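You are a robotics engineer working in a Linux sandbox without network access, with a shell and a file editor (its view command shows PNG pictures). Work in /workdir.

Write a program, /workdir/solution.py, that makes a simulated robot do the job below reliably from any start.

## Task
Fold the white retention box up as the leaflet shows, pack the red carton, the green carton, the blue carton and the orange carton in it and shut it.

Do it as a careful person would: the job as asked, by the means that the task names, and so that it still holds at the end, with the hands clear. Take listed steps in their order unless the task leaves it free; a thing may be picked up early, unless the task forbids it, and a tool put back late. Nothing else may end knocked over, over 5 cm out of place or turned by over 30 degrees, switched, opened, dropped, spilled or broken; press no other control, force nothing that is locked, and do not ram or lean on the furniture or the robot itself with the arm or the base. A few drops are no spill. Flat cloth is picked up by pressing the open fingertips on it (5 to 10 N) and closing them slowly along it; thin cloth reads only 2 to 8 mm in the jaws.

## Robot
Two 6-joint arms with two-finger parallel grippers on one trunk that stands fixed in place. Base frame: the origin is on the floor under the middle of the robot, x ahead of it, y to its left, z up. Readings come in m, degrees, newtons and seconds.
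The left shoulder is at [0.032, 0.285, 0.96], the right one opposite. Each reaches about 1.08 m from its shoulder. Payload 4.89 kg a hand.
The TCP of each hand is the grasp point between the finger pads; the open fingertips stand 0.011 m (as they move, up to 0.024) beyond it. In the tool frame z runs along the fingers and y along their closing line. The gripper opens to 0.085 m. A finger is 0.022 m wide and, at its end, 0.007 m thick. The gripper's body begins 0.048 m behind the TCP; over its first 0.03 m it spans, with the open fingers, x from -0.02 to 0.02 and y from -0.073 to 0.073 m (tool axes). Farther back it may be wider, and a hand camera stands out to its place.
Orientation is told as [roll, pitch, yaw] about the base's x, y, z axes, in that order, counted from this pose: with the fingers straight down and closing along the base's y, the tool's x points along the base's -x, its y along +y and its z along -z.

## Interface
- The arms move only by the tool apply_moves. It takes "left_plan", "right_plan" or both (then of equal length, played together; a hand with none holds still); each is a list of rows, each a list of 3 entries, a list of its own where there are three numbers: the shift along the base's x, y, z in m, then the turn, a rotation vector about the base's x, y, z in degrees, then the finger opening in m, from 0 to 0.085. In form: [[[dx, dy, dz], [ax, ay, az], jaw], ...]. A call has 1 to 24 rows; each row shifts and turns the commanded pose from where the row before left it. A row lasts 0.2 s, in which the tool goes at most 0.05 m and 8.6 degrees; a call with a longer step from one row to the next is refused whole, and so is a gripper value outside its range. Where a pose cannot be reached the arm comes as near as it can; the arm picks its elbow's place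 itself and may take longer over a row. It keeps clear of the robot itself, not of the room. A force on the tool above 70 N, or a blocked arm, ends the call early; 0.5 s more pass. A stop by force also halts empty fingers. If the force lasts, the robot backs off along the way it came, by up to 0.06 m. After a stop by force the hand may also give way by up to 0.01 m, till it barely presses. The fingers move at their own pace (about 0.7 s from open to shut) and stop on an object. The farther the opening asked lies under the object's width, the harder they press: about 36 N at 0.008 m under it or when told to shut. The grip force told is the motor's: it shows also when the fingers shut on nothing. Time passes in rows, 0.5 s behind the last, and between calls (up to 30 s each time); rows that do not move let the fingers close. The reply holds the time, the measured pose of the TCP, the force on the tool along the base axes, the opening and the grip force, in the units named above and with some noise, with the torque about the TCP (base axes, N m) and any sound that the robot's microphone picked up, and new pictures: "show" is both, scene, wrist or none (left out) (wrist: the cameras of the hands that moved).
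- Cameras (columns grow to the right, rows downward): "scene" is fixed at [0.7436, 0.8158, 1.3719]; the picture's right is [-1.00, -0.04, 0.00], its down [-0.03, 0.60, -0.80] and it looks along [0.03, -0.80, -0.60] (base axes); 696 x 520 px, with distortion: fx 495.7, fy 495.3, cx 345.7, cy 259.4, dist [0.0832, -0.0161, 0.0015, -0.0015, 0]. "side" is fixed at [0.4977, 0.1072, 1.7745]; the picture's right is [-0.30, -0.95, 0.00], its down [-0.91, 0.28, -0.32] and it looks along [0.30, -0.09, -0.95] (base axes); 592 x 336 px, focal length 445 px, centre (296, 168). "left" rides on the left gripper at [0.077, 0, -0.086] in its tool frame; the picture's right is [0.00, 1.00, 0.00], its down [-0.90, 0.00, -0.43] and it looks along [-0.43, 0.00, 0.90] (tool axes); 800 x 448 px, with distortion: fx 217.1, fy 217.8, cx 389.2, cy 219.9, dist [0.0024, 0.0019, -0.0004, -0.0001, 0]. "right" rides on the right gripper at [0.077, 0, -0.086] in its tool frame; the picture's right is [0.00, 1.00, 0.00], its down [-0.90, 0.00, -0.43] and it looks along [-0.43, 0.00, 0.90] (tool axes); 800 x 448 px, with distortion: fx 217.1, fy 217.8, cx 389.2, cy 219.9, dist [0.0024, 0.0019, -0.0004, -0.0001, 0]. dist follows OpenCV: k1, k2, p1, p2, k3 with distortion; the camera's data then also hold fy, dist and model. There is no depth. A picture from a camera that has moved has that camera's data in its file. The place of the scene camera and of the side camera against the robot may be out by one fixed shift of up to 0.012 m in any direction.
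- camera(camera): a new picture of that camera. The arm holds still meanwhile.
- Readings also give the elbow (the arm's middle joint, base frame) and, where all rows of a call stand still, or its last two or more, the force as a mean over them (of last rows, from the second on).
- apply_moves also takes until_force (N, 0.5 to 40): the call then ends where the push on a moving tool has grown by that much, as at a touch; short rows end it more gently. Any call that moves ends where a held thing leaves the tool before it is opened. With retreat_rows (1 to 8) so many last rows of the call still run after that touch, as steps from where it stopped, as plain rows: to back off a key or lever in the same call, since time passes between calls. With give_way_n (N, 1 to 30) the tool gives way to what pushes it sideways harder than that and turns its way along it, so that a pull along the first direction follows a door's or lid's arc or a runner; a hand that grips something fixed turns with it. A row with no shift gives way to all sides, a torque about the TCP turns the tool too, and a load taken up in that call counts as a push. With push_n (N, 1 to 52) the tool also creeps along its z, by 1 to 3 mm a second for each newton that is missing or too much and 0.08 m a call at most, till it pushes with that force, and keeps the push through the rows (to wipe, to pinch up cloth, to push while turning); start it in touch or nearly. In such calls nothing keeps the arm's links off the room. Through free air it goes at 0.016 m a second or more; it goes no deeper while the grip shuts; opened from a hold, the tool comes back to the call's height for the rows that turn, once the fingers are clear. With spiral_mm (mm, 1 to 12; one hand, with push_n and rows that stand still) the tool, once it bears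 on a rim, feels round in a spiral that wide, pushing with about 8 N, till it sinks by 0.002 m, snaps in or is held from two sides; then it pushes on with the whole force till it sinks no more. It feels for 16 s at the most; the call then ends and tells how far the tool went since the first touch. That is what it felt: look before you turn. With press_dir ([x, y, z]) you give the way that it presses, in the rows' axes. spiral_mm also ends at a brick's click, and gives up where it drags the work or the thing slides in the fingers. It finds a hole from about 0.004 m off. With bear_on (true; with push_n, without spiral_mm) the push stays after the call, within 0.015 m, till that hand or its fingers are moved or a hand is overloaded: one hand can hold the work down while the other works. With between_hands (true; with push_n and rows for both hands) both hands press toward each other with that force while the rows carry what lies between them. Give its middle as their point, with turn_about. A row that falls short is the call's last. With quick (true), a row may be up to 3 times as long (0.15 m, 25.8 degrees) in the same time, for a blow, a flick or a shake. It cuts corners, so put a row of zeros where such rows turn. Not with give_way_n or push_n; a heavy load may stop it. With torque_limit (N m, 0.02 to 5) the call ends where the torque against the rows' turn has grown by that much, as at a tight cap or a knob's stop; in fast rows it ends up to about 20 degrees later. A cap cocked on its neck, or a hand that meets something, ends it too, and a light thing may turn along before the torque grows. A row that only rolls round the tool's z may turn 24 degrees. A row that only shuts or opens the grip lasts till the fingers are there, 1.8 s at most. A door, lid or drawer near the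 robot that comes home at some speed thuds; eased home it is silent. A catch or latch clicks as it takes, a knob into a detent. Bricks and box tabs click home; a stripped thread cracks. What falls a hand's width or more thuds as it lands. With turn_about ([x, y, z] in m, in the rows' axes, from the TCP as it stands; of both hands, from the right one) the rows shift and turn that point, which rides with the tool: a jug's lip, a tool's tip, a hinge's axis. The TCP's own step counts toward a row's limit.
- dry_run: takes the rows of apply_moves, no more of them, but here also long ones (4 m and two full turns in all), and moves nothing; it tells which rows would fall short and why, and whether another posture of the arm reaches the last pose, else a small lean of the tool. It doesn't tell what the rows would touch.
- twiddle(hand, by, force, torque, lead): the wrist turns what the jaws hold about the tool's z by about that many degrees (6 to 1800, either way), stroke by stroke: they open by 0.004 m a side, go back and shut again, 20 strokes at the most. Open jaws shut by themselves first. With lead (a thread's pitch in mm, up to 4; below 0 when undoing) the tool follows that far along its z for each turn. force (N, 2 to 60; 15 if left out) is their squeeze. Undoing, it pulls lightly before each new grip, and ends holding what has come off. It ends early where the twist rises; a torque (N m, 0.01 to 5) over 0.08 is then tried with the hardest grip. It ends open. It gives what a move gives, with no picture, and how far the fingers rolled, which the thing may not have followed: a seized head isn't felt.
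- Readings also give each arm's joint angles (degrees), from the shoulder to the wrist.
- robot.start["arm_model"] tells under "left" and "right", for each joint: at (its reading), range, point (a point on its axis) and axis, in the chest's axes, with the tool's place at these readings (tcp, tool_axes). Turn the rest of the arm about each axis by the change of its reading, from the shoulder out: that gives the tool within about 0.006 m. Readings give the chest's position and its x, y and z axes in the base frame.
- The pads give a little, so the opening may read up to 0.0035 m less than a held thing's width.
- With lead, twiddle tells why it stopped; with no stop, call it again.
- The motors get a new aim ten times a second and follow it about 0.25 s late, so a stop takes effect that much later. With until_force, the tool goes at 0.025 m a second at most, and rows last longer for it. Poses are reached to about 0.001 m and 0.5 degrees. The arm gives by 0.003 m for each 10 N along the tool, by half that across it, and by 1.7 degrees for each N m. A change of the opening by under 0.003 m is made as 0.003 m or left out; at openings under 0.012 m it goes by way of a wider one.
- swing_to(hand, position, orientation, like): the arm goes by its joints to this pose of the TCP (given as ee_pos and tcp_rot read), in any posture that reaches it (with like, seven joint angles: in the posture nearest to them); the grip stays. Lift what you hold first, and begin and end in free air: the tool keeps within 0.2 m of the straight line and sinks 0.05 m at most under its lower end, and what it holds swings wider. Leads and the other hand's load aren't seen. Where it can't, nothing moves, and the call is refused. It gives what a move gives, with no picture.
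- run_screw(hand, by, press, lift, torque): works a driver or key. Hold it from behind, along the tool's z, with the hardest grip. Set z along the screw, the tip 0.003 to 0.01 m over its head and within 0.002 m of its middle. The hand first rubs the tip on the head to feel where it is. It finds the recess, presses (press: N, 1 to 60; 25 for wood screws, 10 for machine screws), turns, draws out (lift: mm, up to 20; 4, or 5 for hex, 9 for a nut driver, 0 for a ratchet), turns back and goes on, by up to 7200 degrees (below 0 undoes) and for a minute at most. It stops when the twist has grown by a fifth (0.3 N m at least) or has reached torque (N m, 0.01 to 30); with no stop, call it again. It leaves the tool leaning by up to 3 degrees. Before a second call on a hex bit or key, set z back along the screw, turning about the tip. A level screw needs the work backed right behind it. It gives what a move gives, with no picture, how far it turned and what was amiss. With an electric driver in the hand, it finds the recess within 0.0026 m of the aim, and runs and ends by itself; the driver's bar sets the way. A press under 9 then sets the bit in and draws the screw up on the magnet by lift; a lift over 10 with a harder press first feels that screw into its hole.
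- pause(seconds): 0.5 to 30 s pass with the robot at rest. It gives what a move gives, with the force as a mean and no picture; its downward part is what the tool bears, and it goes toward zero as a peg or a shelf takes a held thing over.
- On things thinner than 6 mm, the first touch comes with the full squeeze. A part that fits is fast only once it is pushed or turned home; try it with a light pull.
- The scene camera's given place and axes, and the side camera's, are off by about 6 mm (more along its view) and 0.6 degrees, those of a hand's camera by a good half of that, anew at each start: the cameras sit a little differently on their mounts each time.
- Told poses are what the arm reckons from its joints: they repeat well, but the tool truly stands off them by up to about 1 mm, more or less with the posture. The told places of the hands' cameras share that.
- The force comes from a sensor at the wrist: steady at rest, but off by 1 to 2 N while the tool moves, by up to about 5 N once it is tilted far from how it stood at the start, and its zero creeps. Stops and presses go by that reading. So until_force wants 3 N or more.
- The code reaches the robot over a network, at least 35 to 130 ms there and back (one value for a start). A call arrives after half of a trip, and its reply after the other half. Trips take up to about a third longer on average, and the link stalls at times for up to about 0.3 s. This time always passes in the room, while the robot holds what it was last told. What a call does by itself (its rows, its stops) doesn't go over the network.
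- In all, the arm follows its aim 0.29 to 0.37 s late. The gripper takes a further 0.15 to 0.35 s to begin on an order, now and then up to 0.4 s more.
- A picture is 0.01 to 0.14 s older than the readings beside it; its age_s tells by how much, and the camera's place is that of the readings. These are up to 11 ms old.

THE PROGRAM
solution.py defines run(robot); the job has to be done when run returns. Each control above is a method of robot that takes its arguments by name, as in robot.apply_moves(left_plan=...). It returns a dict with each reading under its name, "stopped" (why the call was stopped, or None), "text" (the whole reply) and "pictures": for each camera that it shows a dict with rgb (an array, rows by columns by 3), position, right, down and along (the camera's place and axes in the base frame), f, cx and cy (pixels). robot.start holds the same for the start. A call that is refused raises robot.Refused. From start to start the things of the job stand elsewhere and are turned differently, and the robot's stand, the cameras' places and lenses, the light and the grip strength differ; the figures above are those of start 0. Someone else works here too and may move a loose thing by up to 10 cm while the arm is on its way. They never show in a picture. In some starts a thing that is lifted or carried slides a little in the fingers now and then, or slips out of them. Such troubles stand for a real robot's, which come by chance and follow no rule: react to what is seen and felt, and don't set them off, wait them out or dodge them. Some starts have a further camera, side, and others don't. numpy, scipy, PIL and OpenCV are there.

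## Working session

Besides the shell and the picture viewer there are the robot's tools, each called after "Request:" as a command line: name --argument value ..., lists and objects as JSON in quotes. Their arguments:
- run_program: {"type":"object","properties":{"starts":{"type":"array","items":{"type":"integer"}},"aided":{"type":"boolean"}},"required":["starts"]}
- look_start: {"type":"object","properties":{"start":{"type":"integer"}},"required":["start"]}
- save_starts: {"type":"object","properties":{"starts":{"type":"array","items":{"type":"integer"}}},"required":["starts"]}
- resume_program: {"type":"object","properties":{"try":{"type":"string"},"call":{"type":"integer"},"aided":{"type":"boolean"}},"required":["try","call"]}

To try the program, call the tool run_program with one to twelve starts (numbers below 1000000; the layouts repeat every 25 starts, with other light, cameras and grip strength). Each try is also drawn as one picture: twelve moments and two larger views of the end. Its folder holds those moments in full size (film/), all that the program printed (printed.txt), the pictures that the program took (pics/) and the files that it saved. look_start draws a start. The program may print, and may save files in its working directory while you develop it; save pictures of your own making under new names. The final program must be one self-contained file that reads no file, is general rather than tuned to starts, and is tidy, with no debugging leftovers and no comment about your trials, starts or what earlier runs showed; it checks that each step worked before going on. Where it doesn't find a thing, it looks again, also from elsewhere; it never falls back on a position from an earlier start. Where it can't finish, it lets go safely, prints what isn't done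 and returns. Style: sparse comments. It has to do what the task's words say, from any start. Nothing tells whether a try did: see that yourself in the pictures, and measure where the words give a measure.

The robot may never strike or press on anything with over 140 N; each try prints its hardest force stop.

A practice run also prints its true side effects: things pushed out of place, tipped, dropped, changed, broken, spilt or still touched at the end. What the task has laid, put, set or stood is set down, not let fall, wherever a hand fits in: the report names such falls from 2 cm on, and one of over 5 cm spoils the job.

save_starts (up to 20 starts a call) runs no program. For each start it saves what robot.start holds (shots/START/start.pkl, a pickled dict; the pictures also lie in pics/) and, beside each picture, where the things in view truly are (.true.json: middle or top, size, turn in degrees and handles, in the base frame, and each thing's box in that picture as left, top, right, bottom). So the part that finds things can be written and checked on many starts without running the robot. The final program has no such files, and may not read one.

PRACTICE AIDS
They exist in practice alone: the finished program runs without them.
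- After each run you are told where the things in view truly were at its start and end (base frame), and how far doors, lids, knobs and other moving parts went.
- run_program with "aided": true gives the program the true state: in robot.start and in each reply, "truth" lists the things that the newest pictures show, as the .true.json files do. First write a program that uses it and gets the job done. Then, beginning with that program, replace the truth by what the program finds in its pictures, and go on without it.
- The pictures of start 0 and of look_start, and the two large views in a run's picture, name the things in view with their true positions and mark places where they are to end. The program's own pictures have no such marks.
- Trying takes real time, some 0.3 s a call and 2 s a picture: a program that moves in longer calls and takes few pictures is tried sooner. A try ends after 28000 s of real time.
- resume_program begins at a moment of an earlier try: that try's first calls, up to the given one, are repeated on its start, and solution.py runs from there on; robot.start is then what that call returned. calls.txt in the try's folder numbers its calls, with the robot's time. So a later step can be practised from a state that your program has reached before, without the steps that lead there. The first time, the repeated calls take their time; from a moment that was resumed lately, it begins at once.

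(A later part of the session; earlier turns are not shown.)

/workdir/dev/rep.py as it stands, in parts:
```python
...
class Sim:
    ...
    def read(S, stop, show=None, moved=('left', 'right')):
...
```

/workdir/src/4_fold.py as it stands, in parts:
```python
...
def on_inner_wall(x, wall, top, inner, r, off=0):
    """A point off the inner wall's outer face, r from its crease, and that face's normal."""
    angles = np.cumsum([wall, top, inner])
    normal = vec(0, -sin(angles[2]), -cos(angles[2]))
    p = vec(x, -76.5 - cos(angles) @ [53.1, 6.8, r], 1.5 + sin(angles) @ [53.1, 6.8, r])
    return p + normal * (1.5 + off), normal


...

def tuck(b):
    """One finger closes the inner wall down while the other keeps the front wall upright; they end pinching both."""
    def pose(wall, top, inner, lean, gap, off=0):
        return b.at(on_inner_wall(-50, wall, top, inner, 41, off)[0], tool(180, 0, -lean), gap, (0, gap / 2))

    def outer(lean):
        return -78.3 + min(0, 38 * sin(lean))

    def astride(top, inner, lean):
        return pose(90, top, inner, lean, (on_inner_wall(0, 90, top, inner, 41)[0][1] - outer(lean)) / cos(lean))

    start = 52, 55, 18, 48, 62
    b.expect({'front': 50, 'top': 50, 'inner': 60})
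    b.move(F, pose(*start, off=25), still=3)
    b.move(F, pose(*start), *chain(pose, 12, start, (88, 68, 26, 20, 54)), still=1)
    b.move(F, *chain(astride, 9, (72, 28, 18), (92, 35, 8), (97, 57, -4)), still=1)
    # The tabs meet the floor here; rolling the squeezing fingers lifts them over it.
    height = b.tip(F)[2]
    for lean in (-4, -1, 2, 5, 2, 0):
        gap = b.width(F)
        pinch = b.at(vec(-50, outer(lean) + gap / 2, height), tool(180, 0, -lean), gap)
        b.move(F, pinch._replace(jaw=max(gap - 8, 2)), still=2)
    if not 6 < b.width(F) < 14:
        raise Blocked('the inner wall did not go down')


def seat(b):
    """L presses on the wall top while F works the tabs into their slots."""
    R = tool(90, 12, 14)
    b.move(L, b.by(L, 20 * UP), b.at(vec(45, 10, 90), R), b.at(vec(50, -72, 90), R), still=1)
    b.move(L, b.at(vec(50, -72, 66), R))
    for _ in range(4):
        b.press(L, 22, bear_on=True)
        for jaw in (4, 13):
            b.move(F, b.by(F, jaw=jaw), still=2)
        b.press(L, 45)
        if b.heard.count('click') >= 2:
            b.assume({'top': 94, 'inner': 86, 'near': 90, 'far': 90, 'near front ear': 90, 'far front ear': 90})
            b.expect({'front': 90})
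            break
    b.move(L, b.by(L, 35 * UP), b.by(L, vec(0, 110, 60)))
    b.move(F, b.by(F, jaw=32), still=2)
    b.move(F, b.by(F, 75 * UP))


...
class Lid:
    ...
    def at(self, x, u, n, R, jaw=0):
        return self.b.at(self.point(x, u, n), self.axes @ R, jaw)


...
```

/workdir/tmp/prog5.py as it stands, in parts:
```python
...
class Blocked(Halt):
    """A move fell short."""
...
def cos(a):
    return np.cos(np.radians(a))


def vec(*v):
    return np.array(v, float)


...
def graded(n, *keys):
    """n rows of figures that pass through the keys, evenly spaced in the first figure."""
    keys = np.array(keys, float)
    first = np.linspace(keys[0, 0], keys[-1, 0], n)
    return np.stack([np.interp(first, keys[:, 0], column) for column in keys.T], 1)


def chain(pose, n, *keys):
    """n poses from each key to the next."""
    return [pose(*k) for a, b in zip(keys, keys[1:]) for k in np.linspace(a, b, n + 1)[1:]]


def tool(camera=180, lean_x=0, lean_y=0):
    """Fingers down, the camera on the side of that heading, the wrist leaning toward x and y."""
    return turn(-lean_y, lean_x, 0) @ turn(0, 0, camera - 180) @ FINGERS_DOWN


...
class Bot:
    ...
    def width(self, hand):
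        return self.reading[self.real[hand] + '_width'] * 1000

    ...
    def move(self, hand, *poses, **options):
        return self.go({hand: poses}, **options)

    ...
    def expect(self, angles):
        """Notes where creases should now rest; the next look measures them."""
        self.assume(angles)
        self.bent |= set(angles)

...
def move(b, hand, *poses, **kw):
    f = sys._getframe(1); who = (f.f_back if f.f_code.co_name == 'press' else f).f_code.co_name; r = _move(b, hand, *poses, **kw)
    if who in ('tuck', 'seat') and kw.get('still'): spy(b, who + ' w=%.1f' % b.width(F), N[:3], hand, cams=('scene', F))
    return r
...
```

```bash
cd /workdir; cat src/5_pack.py; cat src/dev.py; cat src/x3.py; cat src/build; cat show; cat spyshow
```

```text
# Cartons

def search(b, colours):
    """Finds cartons on the table, from as many viewpoints as it takes."""
    best = {}
    for lean, y in ((28, 300), (0, 330), (18, 480), (18, 160)):
        b.rest(L, F, lean=lean, y=y)
        views = b.views(b.shoot(L, F))
        for colour in colours:
            carton = find_carton(views, colour, b.edge)
            if carton and (colour not in best or carton.misfit < best[colour].misfit):
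                best[colour] = carton
        if len(best) == len(colours) and all(carton.misfit < 2.5 for carton in best.values()):
            break
    b.cartons.update(best)
    for colour in colours:
        if colour not in best:
            raise Halt(f'the {colour} carton was not found')


def spot(b, hand, colour):
    """Looks at a carton from close above; whether it is clearly seen where it was expected."""
    before, carton = b.cartons[colour], find_carton(b.views(b.shoot(hand)), colour, b.edge)
    if carton is None:
        search(b, [colour])
        return False
    b.cartons[colour] = carton
    return carton.misfit < 3 and norm(carton.p - before.p) < 25


class Grasp:
    def __init__(self, carton, hand, quarter, lean, skew):
        camera = carton.yaw + 90 * quarter + skew
        along, across = vec(cos(camera), sin(camera), 0), vec(-sin(camera), cos(camera), 0)
        self.hand, self.width, self.R = hand, carton.size[1 - quarter % 2], tool(camera, *lean * along[:2])
        self.opening = min(85, self.width + 20 + abs(skew))
        self.height = max(carton.size[2] - 14, 4 + 11 * abs(sin(lean)))
        self.tip = vec(*carton.p[:2], TABLE + self.height) - 7 * sin(lean) * along
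        self.feet = np.array([self.tip + a * along + k * (self.opening / 2 + 8) * across
                              for a, k in product((-11, 0, 11, 25 * sin(lean)), (-1, 1))])
        self.awkward = abs(lean) + 30 * (quarter % 2) + 2 * abs(skew)

    def at(self, up=0, jaw=None, shift=0):
        return tip_at(self.tip + up * UP + shift, self.R, self.width)._replace(jaw=jaw or self.width - 10)


def choose_grasp(b, colour):
    carton, options = b.cartons[colour], []
    for hand, quarter, lean, skew in product((L, F), range(4), (0, 12, -12, 24, -24, 34, -34, 44, -44, -54), (0, -20, 20)):
        grasp = Grasp(carton, hand, quarter, lean, skew)
        if reachable(hand, grasp.at(), grasp.at(80)):
            room = min([other.distance(grasp.feet) for name, other in b.cartons.items() if name != colour] + [8])
            roll = abs(posture(hand, grasp.at())[1])
            options.append((grasp.awkward - 12 * room + roll / 30 + 80 * (OUT[hand] * carton.p[1] < 0), grasp))
    if not options:
        raise Halt(f'the {colour} carton is out of reach')
    return min(options, key=lambda option: option[0])[1]


def pick(b, colour):
    for _ in range(6):
        grasp = choose_grasp(b, colour)
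        hand = grasp.hand
        if b.tip(hand)[2] > 120 and norm(b.pose(hand).p - grasp.tip) > 200:
            b.rest(L, F)
        b.move(hand, *b.via(hand, grasp.at(80, 85)), still=2)
        if not spot(b, hand, colour):
            continue
        grasp = choose_grasp(b, colour)
        if grasp.hand != hand:
            continue
        b.move(hand, *b.via(hand, grasp.at(28, grasp.opening)), still=2)
        if b.move(hand, grasp.at(0, grasp.opening), step=5, until_force=8):
            b.move(hand, grasp.at(), still=2)
            if abs(b.width(hand) - grasp.width) < 5:
                return grasp
            b.move(hand, b.by(hand, jaw=grasp.opening), still=2)
        b.move(hand, b.by(hand, 80 * UP))
    raise Halt(f'the {colour} carton could not be gripped')


def carry(b, grasp, way, goal, opening):
    """Takes the gripped carton low along the way and sets it down."""
    hand = grasp.hand
    b.move(hand, grasp.at(28), step=20, holding=True)
    b.move(hand, *b.via(hand, way[0]), *way[1:], step=30, holding=True, still=1)
    b.move(hand, b.shifted(goal, 22 * UP), step=20, holding=True)
    b.move(hand, b.shifted(goal, -3 * UP), step=4, holding=True, until_force=4)
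    b.move(hand, b.by(hand, 0.7 * UP, opening), still=2)
    b.move(hand, b.by(hand, 90 * UP), still=1)


def let_go(b):
    """Sets down whatever is gripped and lifts the hands."""
    for hand in (L, F):
        if b.jaw[hand] > 10 and b.width(hand) > b.jaw[hand] + 4:
            b.move(hand, b.by(hand, (6 - b.tip(hand)[2]) * UP), step=4, until_force=4)
    withdraw(b)


def in_the_way(b, p, margin):
    """Whether the flat blank passes near this point on its way to the work place."""
    for x, y, yaw in np.linspace(b.state[:3], work_place(b), 12):
        q = (p - [x, y, 0]) @ turn(0, 0, yaw)
        if norm(np.maximum(abs(q[:2] - [0, 64]) - [145, 254], 0)) < margin:
            return True
    return False


def park(b, colour, grasp):
    """Sets a gripped carton down where it is out of the way and easy to reach."""
    hand, carton = grasp.hand, b.cartons[colour]
    spots = [vec(b.edge + x, OUT[hand] * y, carton.p[2]) for x, y in product((90, 180, 270), (400, 470, 540))]
    spots = [p for p in spots if not in_the_way(b, p, 80)
             and all(norm(other.p - p) > 100 for name, other in b.cartons.items() if name != colour)
             and reachable(hand, tip_at(p, tool()), grasp.at(30, shift=p - carton.p))]
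    if not spots:
        raise Halt(f'there is no free place for the {colour} carton')
    goal = min(spots, key=lambda p: norm(p - carton.p))
    b.cartons[colour] = carton._replace(p=goal)
    carry(b, grasp, [grasp.at(28, shift=goal - carton.p)], grasp.at(shift=goal - carton.p), grasp.opening)
    spot(b, hand, colour)


def clear_way(b):
    for _ in range(10):
        colours = [colour for colour, carton in b.cartons.items() if in_the_way(b, carton.p, 65)]
        if not colours:
            return b.rest(L, F)
        colour = max(colours, key=lambda c: abs(b.cartons[c].p[1]))
        try:
            park(b, colour, pick(b, colour))
        except (Blocked, Slipped):
            let_go(b)
            search(b, [colour])
    raise Halt("a carton stays in the blank's way")


def put_in(b, colour, slots):
    grasp = pick(b, colour)
    for _ in range(2):
        if grasp.awkward:
            park(b, colour, grasp)
            grasp = pick(b, colour)
    x, y = slots[colour] = max((slot for slot in product((38, -38), (28, -26)) if slot not in slots.values()),
                               key=lambda slot: OUT[grasp.hand] * slot[1])

    def pose(x, y, up, lean=0):
        return b.at(vec(x, y, grasp.height + up), tool(180, 0, lean), grasp.width)._replace(jaw=grasp.at().jaw)

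    if grasp.hand == L:
        way = [pose(220, max(b.tip(L)[1], 300), 28), pose(220, 70, 28), pose(150, 20, 35), pose(140, 20, 68)]
    else:
        way = [pose(40, -150, 28), pose(40, -125, 68)]
    lean = 5 if y < 0 else -3
    carry(b, grasp, way + [pose(x, y, 68, lean)], pose(x, y, 3, lean), grasp.width + 5)


def in_box(b, views, colour):
    return any((abs(b.local(view.ground(pixels.mean(0), TABLE + 24))[:2]) < [88, 70]).all()
               for view in views for pixels in patches(view, colour))


def pack(b, colour, slots):
    for _ in range(4):
        try:
            put_in(b, colour, slots)
        except (Blocked, Slipped):
            let_go(b)
        b.rest(L, F)
        if in_box(b, overview(b), colour):
            del b.cartons[colour]
            return
        slots.pop(colour, None)
        search(b, [colour])
    raise Halt(f'the {colour} carton did not get into the box')


# Shutting

def shut(b, *_):
    """L raises the back wall and lowers the lid; F holds the box at first and then guides the flap in."""
    def behind(back, angle, u, x, lean_x, lean_y, gap=0):
        lid = Lid(b, back, angle)
        return b.touching(lid.point(x, u, -1.5 - gap), lid.axes[:, 1], tool(90, lean_x, lean_y))

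    def lower(start, end, u_start, u_end):
        stages = graded(2 + (end - start) // 4, (start, u_start), (end, u_end))[1:]
        b.move(L, *[behind(90, a, u, 0, 0, max(80 - a, 12)) for a, u in stages], still=1)

    def at_flap(distance, height):
        return b.at(vec(0, 76.5 - distance, 54.6 + height), tool(-90, 0, -10), corner=(-11, 0))

    back, angle, ledge, press = b.angle('back'), b.angle('lid'), tool(-90, 0, -45), tool(-90, 0, -20)
    b.go({F: b.via(F, b.at(vec(-15, -90, 120), ledge)),
          L: [b.at(vec(-170, 260, 235), tool(135, -40)), b.at(vec(-170, 220, 120), tool(90, -60))]})
    b.move(F, b.at(vec(-15, -73, 64), ledge, corner=(11, 0)))
    b.press(F, 35, bear_on=True)
    b.expect({'back': 88, 'lid': 88})
    b.move(L, behind(back, angle, 110, -140, -55, 0, 10), behind(back, angle, 110, -74, -55, 0, 28))
    b.move(L, *chain(behind, 8, (back, angle, 110, -74, -55, 0, 15), (90, 0, 100, -74, -50, 10, 0)), still=1)
    b.move(L, *chain(behind, 5, (90, 0, 100, -74, -50, 10), (90, 10, 80, -68, -30, 35), (90, 28, 56, 0, 0, 48)), still=1)
    lower(28, 42, 56, 56)
    lower(42, 53, 56, 56)
    b.move(F, b.by(F, 18 * UP), step=6)
    b.move(F, b.by(F, vec(0, -50, 5)), still=1)
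    lower(53, 68, 56, 48)
    b.move(F, at_flap(195, 18), at_flap(172, 14))
    b.move(F, at_flap(162, 10), at_flap(150, 6), at_flap(138, 5), step=3, still=1)
    lower(68, 79, 48, 48)
    b.move(F, at_flap(160, 8), step=8)
    lower(79, 89, 48, 48)
    b.move(F, b.at(vec(0, -90, 105), press), b.at(vec(0, -52, 90), press))
    b.move(L, b.by(L, vec(0, 30, 60)))
    b.move(F, b.at(vec(0, -52, 59.5), press), step=3, still=2)
    b.dwell(2)
    b.move(F, b.by(F, 60 * UP), step=5)
    b.expect({'flap': 90, 'near wing': 90, 'far wing': 90})


def push_in(b):
    """Pushes the shut box clear of the table's edge."""
    R, distance = tool(180, -25), b.edge + 110 - b.origin[0]
    b.rest(L)
    b.move(F, b.at(vec(-125, 0, 100), R), b.at(vec(-108, 0, 22), R, corner=(-11, 0)))
    b.move(F, b.at(vec(distance - 93, 0, 22), R, corner=(-11, 0)), step=8, still=1)
    b.move(F, b.by(F, vec(-25, 0, 0)), b.by(F, vec(-30, 0, 110)))
    b.state[:2] += distance * b.axes[:2, 0]


def prepare(b):
    views = survey(b)
    search(b, list(HUES))
    clear_way(b)
    place(b, 8)
    calibrate(b, views)


def finish(b):
    attempt(b, push_in)
    b.rest(L, F)


def job(b):
    slots = {}
    return [
        ("bring the blank to the table's edge", prepare),
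        ('crease the far side', partial(fold, act=crack_far_side, least={'far': 9}, margin=9)),
        ('fold the sides up', partial(fold, act=raise_sides, least={'near': 88, 'far': 88}, margin=10)),
        ('fold the front ears in', partial(fold, act=fold_ears, least={'near front ear': 75, 'far front ear': 75}, margin=25)),
        ('fold the back ears in', partial(fold, act=fold_ears, least={'far back ear': 86, 'near back ear': 86}, margin=25)),
        ('fold and lock the front wall', partial(fold, act=fold_front, least={'front': 84, 'inner': 80}, margin=5)),
        ('fold the back wall up', partial(fold, act=raise_back, least={'back': 25}, margin=7)),
        ('fold the wings and the flap', partial(fold, act=fork_lid_parts, least={'near wing': 45, 'far wing': 45, 'flap': 50})),
        ('set the wings upright', partial(fold, act=press_wings, least={'near wing': 87, 'far wing': 87})),
        ('raise the back wall again', partial(fold, act=raise_back, least={'back': 30}, margin=9)),
        *[(f'pack the {colour} carton', partial(pack, colour=colour, slots=slots)) for colour in HUES],
        ('shut the lid', partial(fold, act=shut, least={'back': 84, 'lid': 84, 'near wing': 70, 'far wing': 70})),
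        ("push the box away from the table's edge", finish),
    ]


def run(robot):
    b = Bot(robot)
    steps = job(b)
    try:
        while steps:
            steps[0][1](b)
            steps.pop(0)
    except (Halt, robot.Refused) as trouble:
        print(f'Stopped: {trouble}. Not done: {"; ".join(name for name, _ in steps)}.')
        try:
            let_go(b)
            b.rest(L, F)
        except (Halt, robot.Refused):
            print('The hands could not be moved clear.')
# ---- development only
import pickle, hashlib, sys, time, traceback
np.set_printoptions(precision=1, suppress=True, linewidth=200)
_log = []; TRUTH = {}; FRESH = set(); LOOKS = []; SNAPS = []; CALLS = [0]; RESUME = None; STOP = None; FULL = True
def print(*a):
    _log.append(' '.join(str(x) for x in a)); open('log.txt', 'w').write('\n'.join(_log) + '\n')
NAMES = {'near': 'left side', 'far': 'right side', 'near front ear': 'left front ear', 'far front ear': 'right front ear', 'near back ear': 'left back ear', 'far back ear': 'right back ear',
         'front': 'front wall', 'top': 'wall top', 'inner': 'inner wall', 'back': 'back wall', 'lid': 'lid', 'near wing': 'left lid wing', 'far wing': 'right lid wing', 'flap': 'lid flap'}
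def abbr(n): return ''.join(w[0] for w in n.split()).upper() if ' ' in n else n
def true_name(n, side): n = NAMES[n]; return 'white retention box ' + (n if side > 0 else n.replace('left', 'X').replace('right', 'left').replace('X', 'right'))
def true_state(truth, side):
    t = truth['white retention box']; x = np.zeros(17); x[:3] = t['centre'][0] * 1000, side * t['centre'][1] * 1000, t['yaw'] if side > 0 else (360 - t['yaw']) % 360 - 180
    for n, k in BLANK.slot.items(): x[k] = truth.get(true_name(n, side), {'now': 0})['now']
    return x
def caller():
    f = sys._getframe(2)
    while f.f_code.co_name in ('move', 'feel', 'press', 'go', '_go', 'look', '_look', 'inspect', 'shoot', 'overview', 'fork') and f.f_back: f = f.f_back
    return f.f_code.co_name
def sim(b): return type(b.robot).__name__ == 'Sim'
O = {n: getattr(Bot, n) for n in ('note', 'go', 'look', 'shoot', 'views')}
def _note(b, o):
    CALLS[0] += 1; t = o.get('truth')
    if t:
        for x in (t.get('things', t) if isinstance(t, dict) else t): TRUTH[x['name']] = x; FRESH.add(x['name'])
    if o.get('heard'): print('   heard', o['heard'])
    if o.get('stopped') and 'as much' not in o['stopped']: print('   stop:', o['stopped'][:90])
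    return O['note'](b, o)
def _go(b, paths, **kw):
    try: return O['go'](b, paths, **kw)
    except Halt as e: print('  !!', type(e).__name__, str(e)[:80], 'in', caller()); raise
    finally:
        if len(paths) == 1 and (kw.get('still') or kw.get('until_force')):
            h = list(paths)[0]; print('  .', caller(), CALLS[0], h[0], 'tip', b.tip(h), 'F', b.axes.T @ b.mirror @ b.reading[b.real[h] + '_contact_force'], 'w %.1f' % b.width(h))
def _shoot(b, *cams):
    FRESH.clear(); pics = O['shoot'](b, *cams)
    if TRUTH and not sim(b) and FULL and b.mounts[L].any(): O['shoot'](b, 'scene')
    if not sim(b):
        LOOKS.append(dict(tag=caller(), call=CALLS[0], side=b.side, truth=dict(TRUTH), fresh=set(FRESH), state=b.state.copy(), bent=set(b.bent), mounts=dict(b.mounts), edge=b.edge,
                          pics={n: {**{k: v for k, v in p.items() if k != 'rgb'}, 'md5': hashlib.md5(np.ascontiguousarray(p['rgb'])).hexdigest()} for n, p in pics.items()}))
        pickle.dump(LOOKS, open('looks.pkl', 'wb'))
    return pics
def _look(b, *hands):
    bent = set(b.bent); t = time.process_time(); views = []
    if sim(b): b.shoot(*hands); b.state = true_state(TRUTH, b.side); b.bent = set()
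    else:
        try: views = O['look'](b, *hands)
        except Halt: print('  !! look failed', len(LOOKS) - 1); raise
    s = 'L%d %s t=%.0f %s' % (len(LOOKS) - 1, caller(), b.reading['time_s'], b.state[:3])
    if views: s += ' sup %.2f cpu %.0f' % (support(b.state, views), time.process_time() - t)
    tr = true_state(TRUTH, b.side) if TRUTH else None
    if TRUTH: s += ' err %s' % (b.state - tr)[:3]
    for n, k in BLANK.slot.items():
        known = TRUTH and true_name(n, b.side) in FRESH
        if n in bent or known and abs(tr[k] - b.state[k]) > 3: s += ' %s=%.0f' % (abbr(n), b.state[k]) + ('(%.0f)' % tr[k] if known else '')
    print(s); return views
def spy(b, tag, names, hand=None, cams=('scene', L, F)):
    FRESH.clear(); O['shoot'](b, *cams); tr = true_state(TRUTH, b.side)
    print('  spy', tag, CALLS[0], tr[:3], *['%s=%.0f' % (abbr(n), tr[BLANK.slot[n]]) for n in names if true_name(n, b.side) in FRESH], *(('tip', b.tip(hand), 'F', b.axes.T @ b.mirror @ b.reading[b.real[hand] + '_contact_force']) if hand else ()))
Bot.note, Bot.go, Bot.look, Bot.shoot = _note, _go, _look, _shoot
_find, _job, _run, _choose = find_carton, job, run, choose_grasp
def find_carton(views, colour, edge):
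    c = _find(views, colour, edge); t = TRUTH.get(colour + ' carton')
    print('  carton', colour, c and (c.p[:2], round(c.yaw), int(c.size[2]), round(c.misfit, 1)), c and t and c.p[:2] - np.array(t['centre'][:2]) * [1000, 1000 * views[0].handed])
    return c
def choose_grasp(b, colour):
    g = _choose(b, colour); print('  grasp', colour, g.hand, g.awkward); return g
def job(b):
    steps = _job(b); slots = steps[10][1].keywords['slots']
    def wrap(i, f):
        def g(b):
            SNAPS.append(dict(step=i, call=CALLS[0] + (RESUME or {}).get('call', 0), side=b.side, state=b.state.tolist(), edge=b.edge and float(b.edge), mounts={k: v.tolist() for k, v in b.mounts.items()}, heard=b.heard,
                              cartons={k: (c.p.tolist(), float(c.yaw), c.size.tolist()) for k, c in b.cartons.items()}, slots=dict(slots), jaw={k: float(v) for k, v in b.jaw.items()}))
            pickle.dump(SNAPS, open('snaps.pkl', 'wb')); print('== step', i, steps[i][0], 'call', CALLS[0], *(('edge %.1f' % b.edge, b.mounts) if i == 1 else ()))
            try: f(b)
            except Halt: raise
            except Exception: print(traceback.format_exc()); raise
        return g
    if sim(b): use_truth(b)
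    if RESUME:
        b.face(RESUME['side']); b.state = np.array(RESUME['state']); b.edge = RESUME['edge']; b.mounts = {k: np.array(v) for k, v in RESUME['mounts'].items()}; b.heard = RESUME['heard']; b.jaw = RESUME['jaw']
        b.cartons = {k: Carton(np.array(p), y, np.array(s), 0) for k, (p, y, s) in RESUME['cartons'].items()}; slots.update(RESUME['slots'])
    steps = steps[:STOP] + [('end', lambda b: None)]
    return [(n, wrap(i, f)) for i, (n, f) in enumerate(steps)][(RESUME or {}).get('step', 0):]
def use_truth(b):
    g = globals(); b.note(b.robot.start); b.face(1 if cos(TRUTH['white retention box']['yaw']) > 0 else -1); b.edge = b.robot.edge; b.state = true_state(TRUTH, b.side)
    carton = lambda views, n, edge: Carton(b.mirror @ TRUTH[n + ' carton']['centre'] * 1000, b.side * TRUTH[n + ' carton']['yaw'], vec(66, 36, 21), 0)
    b.cartons = {n: carton(0, n, 0) for n in HUES}; Bot.views = lambda b, p: []
    g.update(survey=lambda b: b.rest(L, F), calibrate=lambda b, v: None, find_carton=carton, in_box=lambda b, v, n: (abs(b.local(carton(0, n, 0).p)[:2]) < [88, 70]).all())
N = ['front', 'top', 'inner', 'near', 'far', 'near front ear', 'far front ear']
_move = Bot.move
def move(b, hand, *poses, **kw):
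    f = sys._getframe(1); who = (f.f_back if f.f_code.co_name == 'press' else f).f_code.co_name; r = _move(b, hand, *poses, **kw)
    if who in ('tuck', 'seat') and kw.get('still'): spy(b, who + ' w=%.1f' % b.width(F), N[:3], hand, cams=('scene', F))
    return r
Bot.move = move
def fold(b, act, least, margin=15):
    place(b, margin); attempt(b, act); raise Halt('end')
#!/usr/bin/env python
"""build [final | dev] [stop=N] [resume=RUN:STEP]"""
import sys, glob, pickle
src = ''.join(open(f).read() for f in sorted(glob.glob('/workdir/src/[1-5]_*.py'))); opts = dict(a.split('=') for a in sys.argv[2:])
if sys.argv[1] == 'dev':
    src += open('/workdir/src/dev.py').read()
    if 'exp' in opts: src += open('/workdir/src/%s.py' % opts['exp']).read()
    if 'stop' in opts: src += 'STOP = %s\n' % opts['stop']
    if 'resume' in opts:
        run, step = opts['resume'].split(':'); d = glob.glob('/workdir/runs/%s*' % run)[0]
        snap = [s for s in pickle.load(open(d + '/snaps.pkl', 'rb')) if s['step'] == int(step)][0]; src += 'RESUME = %r\n' % snap; print(d, 'call', snap['call'])
open(opts.get('out', '/workdir/solution.py'), 'w').write(src)
#!/bin/bash
# show RUN_start [from-step] [extra grep -v]
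grep -v '^  \. \(slide\|hold\|pick\|carry\|rest\|fold_ear\|raise_side\|crack\|inspect\|attempt\|calib\|survey\|search\|fork\|fold_front\)' /workdir/runs/$1/log.txt | grep -v '^  carton\|^  grasp\|held thing left' | sed -n "/== step ${2:-0} /,/== step ${3:-99} /p" | sed 's/ cpu [0-9]//; s/  */ /g; s/\[ /[/g; s/ \]/]/g' | cut -c1-170
#!/bin/bash
grep "spy\|!!\|heard\|^L\|Stopped\|Error\|stop:" /workdir/runs/$1*/log.txt | sed 's/ cpu [0-9]*//; s/  */ /g; s/\[ /[/g; s/ \]/]/g; s/ spy //; s/press_on_front/press/' | cut -c1-170
```

```bash
cd /workdir; cat src/2_see.py
```

```text
# Seeing

def rectangle(x0, x1, y0, y1):
    return [(x0, y0), (x1, y0), (x1, y1), (x0, y1)]


def symmetric(*half):
    return [*half] + [(-x, y) for x, y in half[::-1]]


Panel = namedtuple('Panel', 'parent crease outward outline')
Edges = namedtuple('Edges', 'index face points normals signed band')


def die_cut():
    inner = symmetric((88.3, -136.4), (85.5, -186.6), (67, -186.6), (65, -189.8), (36, -189.8), (34, -186.6))
    ear = np.array([(94.5, 73.2), (142.5, 73.2), (142.5, 112.5), (132.5, 132.4), (94.5, 132.4)])
    wing = np.array([(87, 136), (95.8, 138), (104.7, 143.7), (113.3, 153), (121.5, 165.3), (129.4, 181),
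                     (131.7, 190), (131.7, 248.5), (87, 266)])
    panels = {
        'base': Panel(None, None, None, rectangle(-91.4, 91.4, -76.5, 76.5)),
        'front': Panel('base', (0, -76.5), (0, -1), rectangle(-92, 92, -129.6, -76.5)),
        'top': Panel('front', (0, -129.6), (0, -1), rectangle(-88.5, 88.5, -136.4, -129.6)),
        'inner': Panel('top', (0, -136.4), (0, -1), inner),
        'back': Panel('base', (0, 76.5), (0, 1), rectangle(-91.4, 91.4, 76.5, 129.7)),
        'lid': Panel('back', (0, 129.7), (0, 1), rectangle(-87, 87, 129.7, 272.7)),
        'flap': Panel('lid', (0, 272.7), (0, 1), symmetric((82.5, 272.7), (70.7, 317.5))),
    }
    for sx, side in SIDE.items():
        panels[side] = Panel('base', (sx * 91.4, 0), (sx, 0), rectangle(sx * 91.4, sx * 144.4, -73.2, 73.2))
        panels[f'{side} wing'] = Panel('lid', (sx * 87, 0), (sx, 0), wing * [sx, 1])
        for sy, end in END.items():
            panels[f'{side} {end} ear'] = Panel(side, (0, sy * 73.2), (0, sy), ear * [sx, sy])
    return panels


class Blank:
    """The jointed card. Its state is x, y, yaw and then the angle of each crease."""

    def __init__(self):
        self.panels = die_cut()
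        self.names = list(self.panels)
        self.slot = {name: 3 + i for i, name in enumerate(self.names[1:])}
        self.map = np.full((1300, 1300), 255, np.uint8)
        samples = []
        for k, panel in enumerate(self.panels.values()):
            outline = np.array(panel.outline, float)
            if cv2.contourArea(outline.astype('f4'), True) < 0:
                outline = outline[::-1]
            cv2.fillPoly(self.map, [np.round(2 * outline + 650).astype('i4')], k)
            for a, side in zip(outline, np.roll(outline, -1, 0) - outline):
                n = int(norm(side) / 4)
                samples += [(k, *a + side * (i + 0.5) / n, 0, *side / norm(side), 0) for i in range(n)]
        samples = np.array(samples)
        self.owner, self.point, self.tangent = samples[:, 0].astype(int), samples[:, 1:4], samples[:, 4:]
        self.neighbour = self.label(self.point + 1.2 * np.cross(self.tangent, UP))

    def label(self, q):
        i = np.clip(2 * q[..., :2] + 650.5, 0, 1299).astype(int)
        return self.map[i[..., 1], i[..., 0]]

    def branch(self, names):
        """Which outline samples move with these creases."""
        names = list(names)
        for name, panel in self.panels.items():
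            if panel.parent in names:
                names.append(name)
        return np.isin(self.owner, [self.names.index(name) for name in names])

    def frames(self, state):
        hinged = list(self.panels.values())[1:]
        axes = np.array([(p.outward[1], -p.outward[0], 0) for p in hinged])
        R, t = [turn(0, 0, state[2])], [vec(state[0], state[1], TABLE + 1.5)]
        for panel, bend in zip(hinged, Rotation.from_rotvec(axes * np.radians(state[3:, None])).as_matrix()):
            k = self.names.index(panel.parent)
            R.append(R[k] @ bend)
            t.append(t[k] + (R[k] - R[-1]) @ vec(*panel.crease, 0))
        return np.array(R), np.array(t)

    def points(self, frames, index, face):
        R, t = (a[self.owner[index]] for a in frames)
        return np.einsum('nij,nj->ni', R, self.point[index] + np.outer(face, 1.5 * UP)) + t

    def edges(self, state, view, which=True):
        """The borders that a view shows. Where signed, the picture darkens along the normal."""
        R, t = frames = self.frames(state)
        eye = np.einsum('kij,ki->kj', R, view.position - t)
        faces, cut = np.sign(eye[:, 2]), self.neighbour == 255
        index = np.flatnonzero(which & (cut | (faces[self.owner] != faces[self.neighbour * ~cut])))
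        axes, face, cut = R[self.owner[index]], faces[self.owner[index]], cut[index]
        shown, reverse = self.points(frames, index, face), self.points(frames, index, -face)
        u = view.project(shown)
        along = view.project(shown + np.einsum('nij,nj->ni', axes, self.tangent[index])) - u
        normals = along[:, ::-1] * [-1, 1] * (view.handed * face / (norm(along) + 1e-9))[:, None]
        # A cut edge shows as a tan band with a border on either side.
        band = ((view.project(reverse) - u) * normals).sum(1) * cut
        signed = (band > 0.5) | cut & (axes[:, 2, 2] > 0.97)
        keep = norm(along) > 0.25 * view.K[0, 0] / norm(shown - view.position)
        pairs = (index, index), (face, -face), (shown, reverse), (normals, -normals), (signed, signed), (band, band)
        edges = Edges(*(np.concatenate([a[keep], b[keep & (band > 1.5)]]) for a, b in pairs))
        local = np.einsum('kij,kni->knj', R, edges.points - t[:, None])
        share = local[..., 2] / (local[..., 2] - eye[:, None, 2] + 1e-9)
        crossed = self.label(local + share[..., None] * (eye[:, None] - local)) == np.arange(len(R))[:, None]
        hidden = (crossed & (share < 1) & (share * norm(edges.points - view.position) > 2)).any(0)
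        keep = ~hidden & view.sample(view.clear, view.project(edges.points))
        return Edges(*(a[keep] for a in edges))


BLANK = Blank()


def square(size):
    return np.ones((size, size), 'u1')


class View:
    """A picture, freed of distortion, with its camera in the working frame."""

    def __init__(self, name, picture, mirror, mount):
        self.name, self.handed, self.slopes = name, np.linalg.det(mirror), {}
        self.K = np.array([[picture['f'], 0, picture['cx']], [0, picture.get('fy', picture['f']), picture['cy']], UP])
        self.rgb = cv2.undistort(np.asarray(picture['rgb'], 'f4'), self.K, vec(*picture.get('dist', np.zeros(5))))
        self.told_position = mirror @ picture['position'] * 1000
        self.told_axes = np.array([picture['right'], picture['down'], picture['along']]) @ mirror
        self.correct(mount)
        grey = self.rgb[..., :2].mean(2)
        self.white = np.percentile(grey, 90)
        self.grey = grey / self.white
        dark = (cv2.blur(self.rgb.max(2), (3, 3)) < 0.3 * self.white).astype('u1')
        robot = cv2.morphologyEx(cv2.morphologyEx(dark, cv2.MORPH_OPEN, square(9)), cv2.MORPH_CLOSE, square(25))
        self.clear = cv2.dilate(np.pad(robot[3:-3, 3:-3], 3, constant_values=1), square(11)) == 0
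        self.tint = np.median((self.rgb + 1)[self.clear] / (grey + 1)[self.clear, None], axis=0)
        warmth = cv2.GaussianBlur(self.rgb / self.tint @ [1, 0, -1] / self.white, (0, 0), 1.2)
        self.tan = cv2.morphologyEx(warmth, cv2.MORPH_TOPHAT, square(11))
        self.tan -= 2 * np.median(self.tan)

    def correct(self, mount):
        self.position = self.told_position + mount[:3] @ self.told_axes
        self.axes = turn(*mount[3:]) @ self.told_axes

    def project(self, points):
        q = (points - self.position) @ (self.K @ self.axes).T
        return q[..., :2] / np.maximum(q[..., 2:], 1e-3)

    def ground(self, u, z):
        ray = np.linalg.solve(self.K @ self.axes, [*u, 1])
        return self.position + ray * (z - self.position[2]) / min(ray[2], -1e-6)

    @staticmethod
    def sample(image, u):
        rows, columns = image.shape[:2]
        return image[np.clip(u[..., 1] + 0.5, 0, rows - 1).astype(int),
                     np.clip(u[..., 0] + 0.5, 0, columns - 1).astype(int)]

    def slope(self, blur):
        """How steeply the picture darkens, in units of the faintest edge that counts."""
        if blur not in self.slopes:
            smooth = cv2.GaussianBlur(self.grey, (0, 0), blur)
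            self.slopes[blur] = np.dstack(np.gradient(smooth)[::-1]) * float(-np.hypot(blur, 1) / 0.03)
        return self.slopes[blur]

    def bands(self, edges, u):
        """How fully each cut edge shows its colour."""
        middle = u + edges.normals * edges.band[:, None] / 2
        return np.clip(self.sample(self.tan, middle) / (0.02 * edges.band.clip(1, 5)), 0, 1)

    def agreement(self, edges, blur, shift=0):
        u = self.project(edges.points + shift)
        slope = self.sample(self.slope(blur), u)
        across = (slope * edges.normals).sum(-1)
        across = np.where(edges.signed, across, abs(across))
        score = np.clip(across / 1.5, 0, 1) * (across / (norm(slope) + 1e-6)) ** 4 - 0.3
        score = np.where(edges.band > 1.2, 1.5 * self.bands(edges, u) + score / 2 - 0.3, score)
        return (score * self.sample(self.clear, u)).sum(-1)

    def match(self, edges, reach):
        """Whether each border is found within reach along its normal, and where."""
        if not len(edges.index):
            return np.zeros(0, bool), np.zeros((0, 2))
        u, normals, offsets = self.project(edges.points), edges.normals, np.arange(-reach - 0.5, reach + 0.6, 0.5)
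        line = (u[:, None] + offsets[:, None] * normals[:, None]).astype('f4')
        slope = cv2.remap(self.slope(0.8), line[..., 0], line[..., 1], cv2.INTER_CUBIC)
        across = (slope * normals[:, None]).sum(2)
        across = np.where(edges.signed[:, None], across, abs(across))
        inner = across[:, 1:-1]
        peak = (inner > 1) & (inner >= across[:, 2:]) & (inner > across[:, :-2])
        peak &= ((across > 0.8 * norm(slope)) & self.sample(self.clear, line))[:, 1:-1]
        rows, best = np.arange(len(u)), np.where(peak, inner.clip(0, 3) - 2 * abs(offsets[1:-1]) / reach, -9).argmax(1)
        a, b, c = (across[rows, best + k] for k in range(3))
        offset = offsets[best + 1] + 0.25 * (a - c) / np.minimum(a - 2 * b + c, -1e-6)
        return peak[rows, best], u + normals * offset[:, None]


def support(state, views, which=True):
    """The share of the expected borders that the pictures bear out."""
    found = []
    for view in views:
        edges = BLANK.edges(state, view, which)
        found += [*view.match(edges, 1.5)[0] | (edges.band > 1.2) & (view.bands(edges, view.project(edges.points)) > 0.7)]
    return sum(found) / (len(found) + 20)


def refine(state, views, creases=0.0, which=True, reaches=(8, 6, 4, 3, 2), mounts=None):
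    """Fits the state, and the mounts if given, to the pictures; creases is how far each angle may be off."""
    n, mounts = len(state), mounts or {}

    def misses(z, matches):
        for view in views:
            if view.name in mounts:
                view.correct(z[n:].reshape(-1, 6)[list(mounts).index(view.name)])
        frames = BLANK.frames(z[:n])
        return np.concatenate([((view.project(BLANK.points(frames, e.index, e.face)) - u) * e.normals).sum(1)[found]
                               for view, e, found, u in matches])

    z = prior = np.concatenate([state, *mounts.values()])
    spread = np.r_[10, 10, 3, np.zeros(n - 3) + creases, np.tile([3, 3, 3, 0.4, 0.4, 0.4], len(mounts))]
    free, belief = np.eye(len(z))[spread > 0], np.diag(spread[spread > 0] ** -2.0)
    for reach in reaches:
        expected = [BLANK.edges(z[:n], view, which) for view in views]
        matches = [(view, e, *view.match(e, reach)) for view, e in zip(views, expected)]
        miss = misses(z, matches)
        J = np.transpose([misses(z + 0.01 * step, matches) - miss for step in free]) / 0.01
        change = np.zeros(len(free))
        for _ in range(6):
            weighted = J.T * 0.5 / (1 + ((miss + J @ change) / (0.25 * reach)) ** 2)
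            change = -np.linalg.solve(weighted @ J + belief, weighted @ miss + belief @ free @ (z - prior))
        z = z + change @ free
        misses(z, matches)
    mounts.update(zip(list(mounts), z[n:].reshape(-1, 6)))
    return z[:n]


def locate(state, views, span, yaws, step, which=True):
    """Searches a grid of places around the state for the card as it is folded."""
    grid = np.array(list(product(*[np.arange(-r, r + 1, step) for r in span], [0.0])))
    places = []
    for yaw in yaws:
        trial, score = state.copy(), 0
        trial[2] += yaw
        for view in views:
            edges = BLANK.edges(trial, view, which)
            k = max(1, len(edges.index) // 90)
            score += k * view.agreement(Edges(*(a[::k] for a in edges)), 0.35 * step, grid[:, None])
        trial[:2] += grid[score.argmax(), :2]
        places.append((score.max(), trial))
    places.sort(key=lambda place: -place[0])
    return max((refine(trial, views, which=which) for _, trial in places[:5]), key=lambda s: support(s, views, which))


def evidence(state, views, names):
    return sum(view.agreement(BLANK.edges(state, view, BLANK.branch(names)), 1.2) for view in views)


def scan(state, views, names, expected, cost=0):
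    """Tries the angles of one crease, or of two at once; they change only on good evidence."""
    slots = [BLANK.slot[name] for name in names]
    span, step = (180, 1.5) if len(names) == 1 else (24, 2)
    least = -50 if names[0].endswith(('ear', 'wing')) else -4
    trials = []
    for angles in product(*[np.arange(max(a - span, least), min(a + span, 115), step) for a in state[slots]]):
        trials.append(state.copy())
        trials[-1][slots] = angles

    def merit(trial):
        return evidence(trial, views, names) - np.sqrt(abs(trial - expected)[slots]).sum()

    best = max(trials, key=merit)
    return best if merit(best) > max(merit(state), 0) + cost else state


def fit_creases(state, views, bent):
    fit, singles = state, [[name] for name in BLANK.slot if name in bent]
    pairs = [pair for pair in (['front', 'top'], ['back', 'lid']) if bent >= set(pair)]
    for names in singles + pairs + singles:
        fit = scan(fit, views, names, state)
    for name in BLANK.slot:
        if name not in bent and support(fit, views, BLANK.owner == BLANK.names.index(name)) < 0.4:
            fit = scan(fit, views, [name], state, cost=15)
    return refine(fit, views, [4 if name in bent else 0.5 for name in BLANK.slot], reaches=(4, 3, 2))


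def track(state, views, bent):
    """The card's new state, or None; bent names the creases whose angles are in doubt."""
    def guesses(steady):
        yield refine(state, views, which=steady)
        yield state
        yield locate(state, views, (16, 16), range(-6, 7, 2), 4, steady)
        yield locate(state, views, (120, 120), range(-32, 33, 4), 8, steady)

    best, most = None, 0.45
    for guess in guesses(~BLANK.branch(bent)):
        fit = fit_creases(guess, views, bent)
        if support(fit, views) > most:
            best, most = fit, support(fit, views)
        if most > 0.72:
            break
    return best


def table_edge(view):
    """Where the table's front edge lies in x, or None."""
    x, y = np.meshgrid(np.arange(480, 720.0), view.position[1] + np.arange(-300, 301, 6), indexing='ij')
    u = view.project(np.dstack([x, y, np.full_like(x, TABLE)]))
    strip = np.where(view.sample(view.clear, u)[..., None], view.sample(view.rgb, u), np.nan)
    steps = norm(np.ma.median(np.ma.masked_invalid(strip[6:] - strip[:-6]), axis=1).filled(0))
    steps *= np.isfinite(strip[6:] + strip[:-6])[..., 0].mean(1) > 0.5
    weights = np.maximum(steps - steps.max() / 2, 0) * (abs(np.arange(len(steps)) - steps.argmax()) < 8)
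    return np.average(x[3:-3, 0], weights=weights) if steps.max() > 8 else None


HUES = {'red': (358, 11), 'green': (143, 30), 'blue': (230, 18), 'orange': (24, 11)}
STANCES = [(vec(66, 36, 21), 0), (vec(66, 21, 36), 0.7), (vec(36, 21, 66), 0.7)]
CORNERS = np.array(list(product((-0.5, 0.5), repeat=3)))
FAN = np.array([cos(np.arange(0, 360, 15)), sin(np.arange(0, 360, 15))])


class Carton(namedtuple('Carton', 'p yaw size misfit')):
    def corners(self):
        return self.p + CORNERS * self.size @ turn(0, 0, -self.yaw)

    def distance(self, points):
        outside = abs((points - self.p) @ turn(0, 0, self.yaw)) - self.size / 2
        return norm(np.maximum(outside[:, :2], 0)).min()


def patches(view, colour):
    """The pixels of each patch of a carton's colour."""
    hue, saturation, value = cv2.split(cv2.cvtColor(view.rgb / view.tint, cv2.COLOR_RGB2HSV))
    middle, width = HUES[colour]
    off = abs((hue - middle + 180) % 360 - 180)
    strong = (off < width) & (saturation > 0.5) & (value > 0.2 * view.white)
    faint = (off < width + 5) & (saturation > 0.25) & (value > 0.15 * view.white)
    _, labels = cv2.connectedComponents(cv2.dilate(faint.astype('u1'), square(5)))
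    return [np.argwhere(faint & (labels == k))[:, ::-1] for k in np.flatnonzero(np.bincount(labels[strong]) > 25)]


def fit_carton(view, pixels, size, doubt):
    """The block on the table whose outline best wraps the pixels."""
    reach = (pixels @ FAN).max(0)
    x, y, z = middle = view.ground(pixels.mean(0), TABLE + size[2] / 2)
    scale = abs((middle - view.position) @ view.axes[2]) / view.K[0, 0]

    def gaps(q):
        return (view.project(Carton(vec(q[0], q[1], z), q[2], size, 0).corners()) @ FAN).max(0) - reach

    fit = least_squares(gaps, min(([x, y, a] for a in range(0, 180, 12)), key=lambda q: np.var(gaps(q))), max_nfev=12)
    return Carton(vec(*fit.x[:2], z), fit.x[2], size, scale * (np.sqrt(np.mean(fit.fun ** 2)) + doubt))


def find_carton(views, colour, edge):
    fits = []
    for view in views:
        for pixels in patches(view, colour):
            x, y, _ = view.ground(pixels.mean(0), TABLE + 10)
            if edge - 20 < x < edge + 650 and abs(y) < 640:
                fits += [fit_carton(view, pixels, *stance) for stance in STANCES]
    return min((fit for fit in fits if fit.misfit < 8), key=lambda fit: fit.misfit, default=None)
```

```bash
cd /workdir; python - <<'EOF'
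import re
p='src/4_fold.py'; s=open(p).read()
a=s.index('def tuck(b):'); e=s.index('def seat(b):')
s=s[:a]+'''def tuck(b):
    """One finger closes the inner wall down while the other keeps the front wall upright; they end pinching both."""
    def pose(wall, top, inner, lean, gap, off=0):
        return b.at(on_inner_wall(-50, wall, top, inner, 43, off)[0], tool(180, 0, -lean), gap, (0, gap / 2))

    def astride(slope, r, lean):
        tip = on_inner_wall(-50, 90, 85, 5 + slope, r)[0]
        gap = (tip[1] + 78) / cos(lean)
        return b.at(tip, tool(180, 0, -lean), gap, (0, gap / 2))

    def pinch(z, gap, jaw):
        return b.at(vec(-50, -78, z), tool(), gap, (0, -gap / 2))._replace(jaw=jaw)

    start = 52, 55, 18, 48, 62
    b.expect({'front': 50, 'top': 50, 'inner': 60})
    b.move(F, pose(*start, off=25), still=3)
    b.move(F, pose(*start), *chain(pose, 12, start, (88, 68, 26, 20, 56)), still=1)
    # The finger drags the inner wall upward, or else its tabs would jam on the floor.
    b.move(F, *chain(astride, 6, (0, 43, 20), (20, 41, 16), (45, 38.5, 10)), still=1)
    b.move(F, *chain(astride, 5, (45, 38.5, 10), (62, 37, 4), (71, 36.5, 0)), still=1)
    b.move(F, *[pinch(*k) for k in graded(8, (21, 20, 12), (26.5, 10, 0))], still=3)
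    if not 6 < b.width(F) < 14:
        raise Blocked('the inner wall did not go down')


'''+s[e:]
open(p,'w').write(s)
EOF
src/build dev exp=x3 resume=041_start7:5
```

```text
/workdir/runs/041_start7 call 173
```

Request:
resume_program --try "041_start7" --call 173 --aided true

```text
start 7: the program ran to its end; ended at 497 s after 121 calls; force stops 0; side effects: none; picture: runs/049_start7/film.png
truly, at the start (base frame, m): white retention box middle [0.802, 0.025, 0.741], turned 174.0 degrees; red carton middle [0.804, 0.282, 0.75], turned 3.0 degrees; white retention box inside top [0.801, 0.023, 0.743], turned 174.0 degrees; green carton middle [0.726, 0.403, 0.75], turned 96.0 degrees; blue carton middle [0.762, -0.427, 0.75], turned -171.0 degrees; orange carton middle [0.66, -0.356, 0.75], turned 69.0 degrees; white retention box right front ear middle [0.694, 0.139, 0.741], turned to -0.0 degrees (shut 90.0, open 0.0); white retention box right lid wing middle [0.674, -0.168, 0.741], turned to 0.0 degrees (shut 90.0, open 0.0); white retention box inner wall middle [0.818, 0.187, 0.741], turned to -0.0 degrees (shut 90.0, open 0.0); white retention box wall top middle [0.815, 0.157, 0.741], turned to -0.0 degrees (shut 90.0, open 0.0); white retention box lid flap middle [0.772, -0.268, 0.741], turned to 0.0 degrees (shut 90.0, open 0.0); white retention box front wall middle [0.812, 0.128, 0.741], turned to -0.0 degrees (shut 90.0, open 0.0); white retention box right back ear middle [0.674, -0.065, 0.741], turned to 0.0 degrees (shut 90.0, open 0.0); white retention box lid middle [0.781, -0.175, 0.741], turned to 0.0 degrees (shut 90.0, open 0.0); white retention box right side middle [0.684, 0.037, 0.741], turned to -0.0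 degrees (shut 90.0, open 0.0)
truly, at the end (base frame, m): white retention box middle [0.629, 0.019, 0.742], turned -179.0 degrees; red carton middle [0.804, 0.282, 0.75], turned 3.0 degrees; white retention box inside top [0.629, 0.017, 0.743], turned -179.0 degrees; green carton middle [0.726, 0.403, 0.75], turned 96.0 degrees; blue carton middle [0.762, -0.427, 0.75], turned -171.0 degrees; orange carton middle [0.659, -0.396, 0.75], turned 68.0 degrees; white retention box lid flap middle [0.634, -0.276, 0.742], turned to 0.0 degrees (shut 90.0, open 0.0); white retention box left lid wing middle [0.739, -0.184, 0.742], turned to 1.0 degrees (shut 90.0, open 0.0); white retention box lid middle [0.632, -0.183, 0.741], turned to 0.0 degrees (shut 90.0, open 0.0); white retention box wall top middle [0.628, 0.092, 0.794], turned to 95.0 degrees (shut 90.0, open 0.0); white retention box left front ear middle [0.689, 0.093, 0.767], turned to 89.6 degrees (shut 90.0, open 0.0); white retention box front wall middle [0.628, 0.095, 0.768], turned to 89.5 degrees (shut 90.0, open 0.0); white retention box inner wall middle [0.628, 0.088, 0.768], turned to 84.5 degrees (shut 90.0, open 0.0); white retention box right lid wing middle [0.525, -0.188, 0.741], turned to 0.0 degrees (shut 90.0, open 0.0); white retention box left back ear middle [0.692, -0.053, 0.767], turned to 90.7 degrees (shut 90.0, open 0.0); white retention box right front ear middle [0.566, 0.091, 0.768], turned to 89.6 degrees (shut 90.0, open 0.0)
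truly, parts that move: white retention box right front ear turns from 90 (shut) to 0 (open) degrees: -0 at the start, -0 to 90.1 on the way, 89.6 at the end; white retention box right lid wing turns from 90 (shut) to 0 (open) degrees: 0 at the start, 0 to 0 on the way, 0 at the end; white retention box inner wall turns from 90 (shut) to 0 (open) degrees: -0 at the start, -0 to 109.2 on the way, 84.5 at the end; white retention box wall top turns from 90 (shut) to 0 (open) degrees: -0 at the start, -0 to 98.6 on the way, 95 at the end; white retention box lid flap turns from 90 (shut) to 0 (open) degrees: 0 at the start, 0 to 0 on the way, 0 at the end; white retention box front wall turns from 90 (shut) to 0 (open) degrees: -0 at the start, -0 to 90.5 on the way, 89.5 at the end; white retention box right back ear turns from 90 (shut) to 0 (open) degrees: 0 at the start, 0 to 88 on the way, 87.8 at the end; white retention box lid turns from 90 (shut) to 0 (open) degrees: 0 at the start, 0 to 0 on the way, 0 at the end
```

```bash
cd /workdir; ./spyshow 049
```

```text
L0 attempt t=362 [623. -19.3 -0.2] sup 0.85 err [-0. -0.3 -0.2] far=90
L1 hold t=370 [622.8 -19.5 -0.2] sup 0.86 err [-0.2 -0.5 -0.2]
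L2 fold_front t=386 [622.1 -18.5 -0.5] sup 0.80 err [-1.9 0.5 -0.5] front=48(47)
tuck w=62.2 41 [625. -19. 0.] front=52 top=54 inner=17 tip [-50.1 -125.5 77.5] F [0.3 -1.3 0.3]
tuck w=57.0 44 [625. -19. 0.] front=85 top=73 inner=20 tip [-50.4 -55.4 48.5] F [-0.1 -2.2 1.6]
tuck w=37.4 47 [625. -19. 0.] front=90 top=98 inner=30 tip [-49.4 -60. 27.4] F [-0.4 -3.7 6.1]
 stop: stopped in row 11 (left hand): the held thing left the tool; the commanded pose is now the
tuck w=23.3 51 [625. -19. 0.] front=90 top=97 inner=60 tip [-50.5 -67.6 19.7] F [-0.6 -2.2 -3.2]
tuck w=12.9 54 [625. -19. 0.] front=90 top=70 inner=104 tip [-49.6 -72.8 24.5] F [-1. -3.8 -10.6]
seat w=9.6 57 [626. -18. -1.] front=90 top=71 inner=109 tip [47.3 -71.6 73.7] F [-0.4 0.1 -0.1]
seat w=9.6 61 [626. -18. -1.] front=90 top=80 inner=100 tip [50.6 -72.5 57.8] F [-4.3 1. 19.3]
seat w=9.6 64 [626. -18. -1.] front=90 top=81 inner=100 tip [-49.4 -72.6 24.] F [0.4 -0.9 -2.4]
seat w=12.6 67 [627. -18. -1.] front=90 top=95 inner=84 tip [-49.3 -72.7 25.4] F [-0.1 -0.4 -0.1]
seat w=12.6 70 [627. -18. -1.] front=90 top=95 inner=84 tip [50.9 -73.5 54.9] F [-10.2 2.8 44.]
seat w=12.6 73 [627. -18. -1.] front=90 top=95 inner=84 tip [51. -73. 55.1] F [-2.5 1.2 22.5]
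seat w=10.0 76 [627. -18. -1.] front=90 top=95 inner=84 tip [-49.7 -72.6 24.7] F [0.9 -0.7 0.2]
seat w=13.3 79 [627. -18. -1.] front=90 top=95 inner=84 tip [-49.2 -72.1 25.] F [-0.3 -0.4 -0.1]
seat w=13.3 82 [627. -18. -1.] front=90 top=95 inner=84 tip [51.2 -73.6 54.9] F [-7.5 3.1 43.8]
seat w=13.3 85 [627. -18. -1.] front=90 top=95 inner=84 tip [51.2 -73.1 55.1] F [-2.5 1.1 22.4]
seat w=10.0 88 [628. -18. -1.] front=90 top=95 inner=84 tip [-49.3 -72.3 25.2] F [0.9 -1. -0.3]
seat w=13.3 91 [628. -18. -1.] front=90 top=95 inner=84 tip [-49.7 -72.2 24.5] F [-0.1 -0.3 -0.2]
seat w=13.3 94 [628. -18. -1.] front=90 top=95 inner=84 tip [51.7 -73.6 55.] F [-7.8 2.7 43.8]
seat w=13.3 97 [628. -18. -1.] front=90 top=95 inner=84 tip [51.7 -73.2 55.2] F [-2.7 0.9 22.1]
seat w=10.0 100 [628. -18. -1.] front=90 top=95 inner=85 tip [-49.5 -72.3 24.6] F [-0.4 -0.2 1.2]
seat w=13.3 103 [628. -18. -1.] front=90 top=95 inner=85 tip [-50. -72.3 24.9] F [0. -0.5 0.1]
seat w=13.3 106 [628. -18. -1.] front=90 top=95 inner=84 tip [52. -73.6 55.] F [-7.6 2.7 43.9]
seat w=32.6 110 [629. -19. -1.] front=90 top=95 inner=84 tip [-49.6 -72.3 26.7] F [-0.2 -0.7 -0.4]
L3 attempt t=487 [625.6 -18.7 -1.8] sup 0.72 err [-3.4 0.3 -0.8] front=90(90) top=110(95) inner=76(84) NFE=82(90) FFE=84(90)
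Stopped: end. Not done: fold and lock the front wall; fold the back wall up; fold the wings and the flap; set the wings upright; raise the back wall again; pack the red c
```

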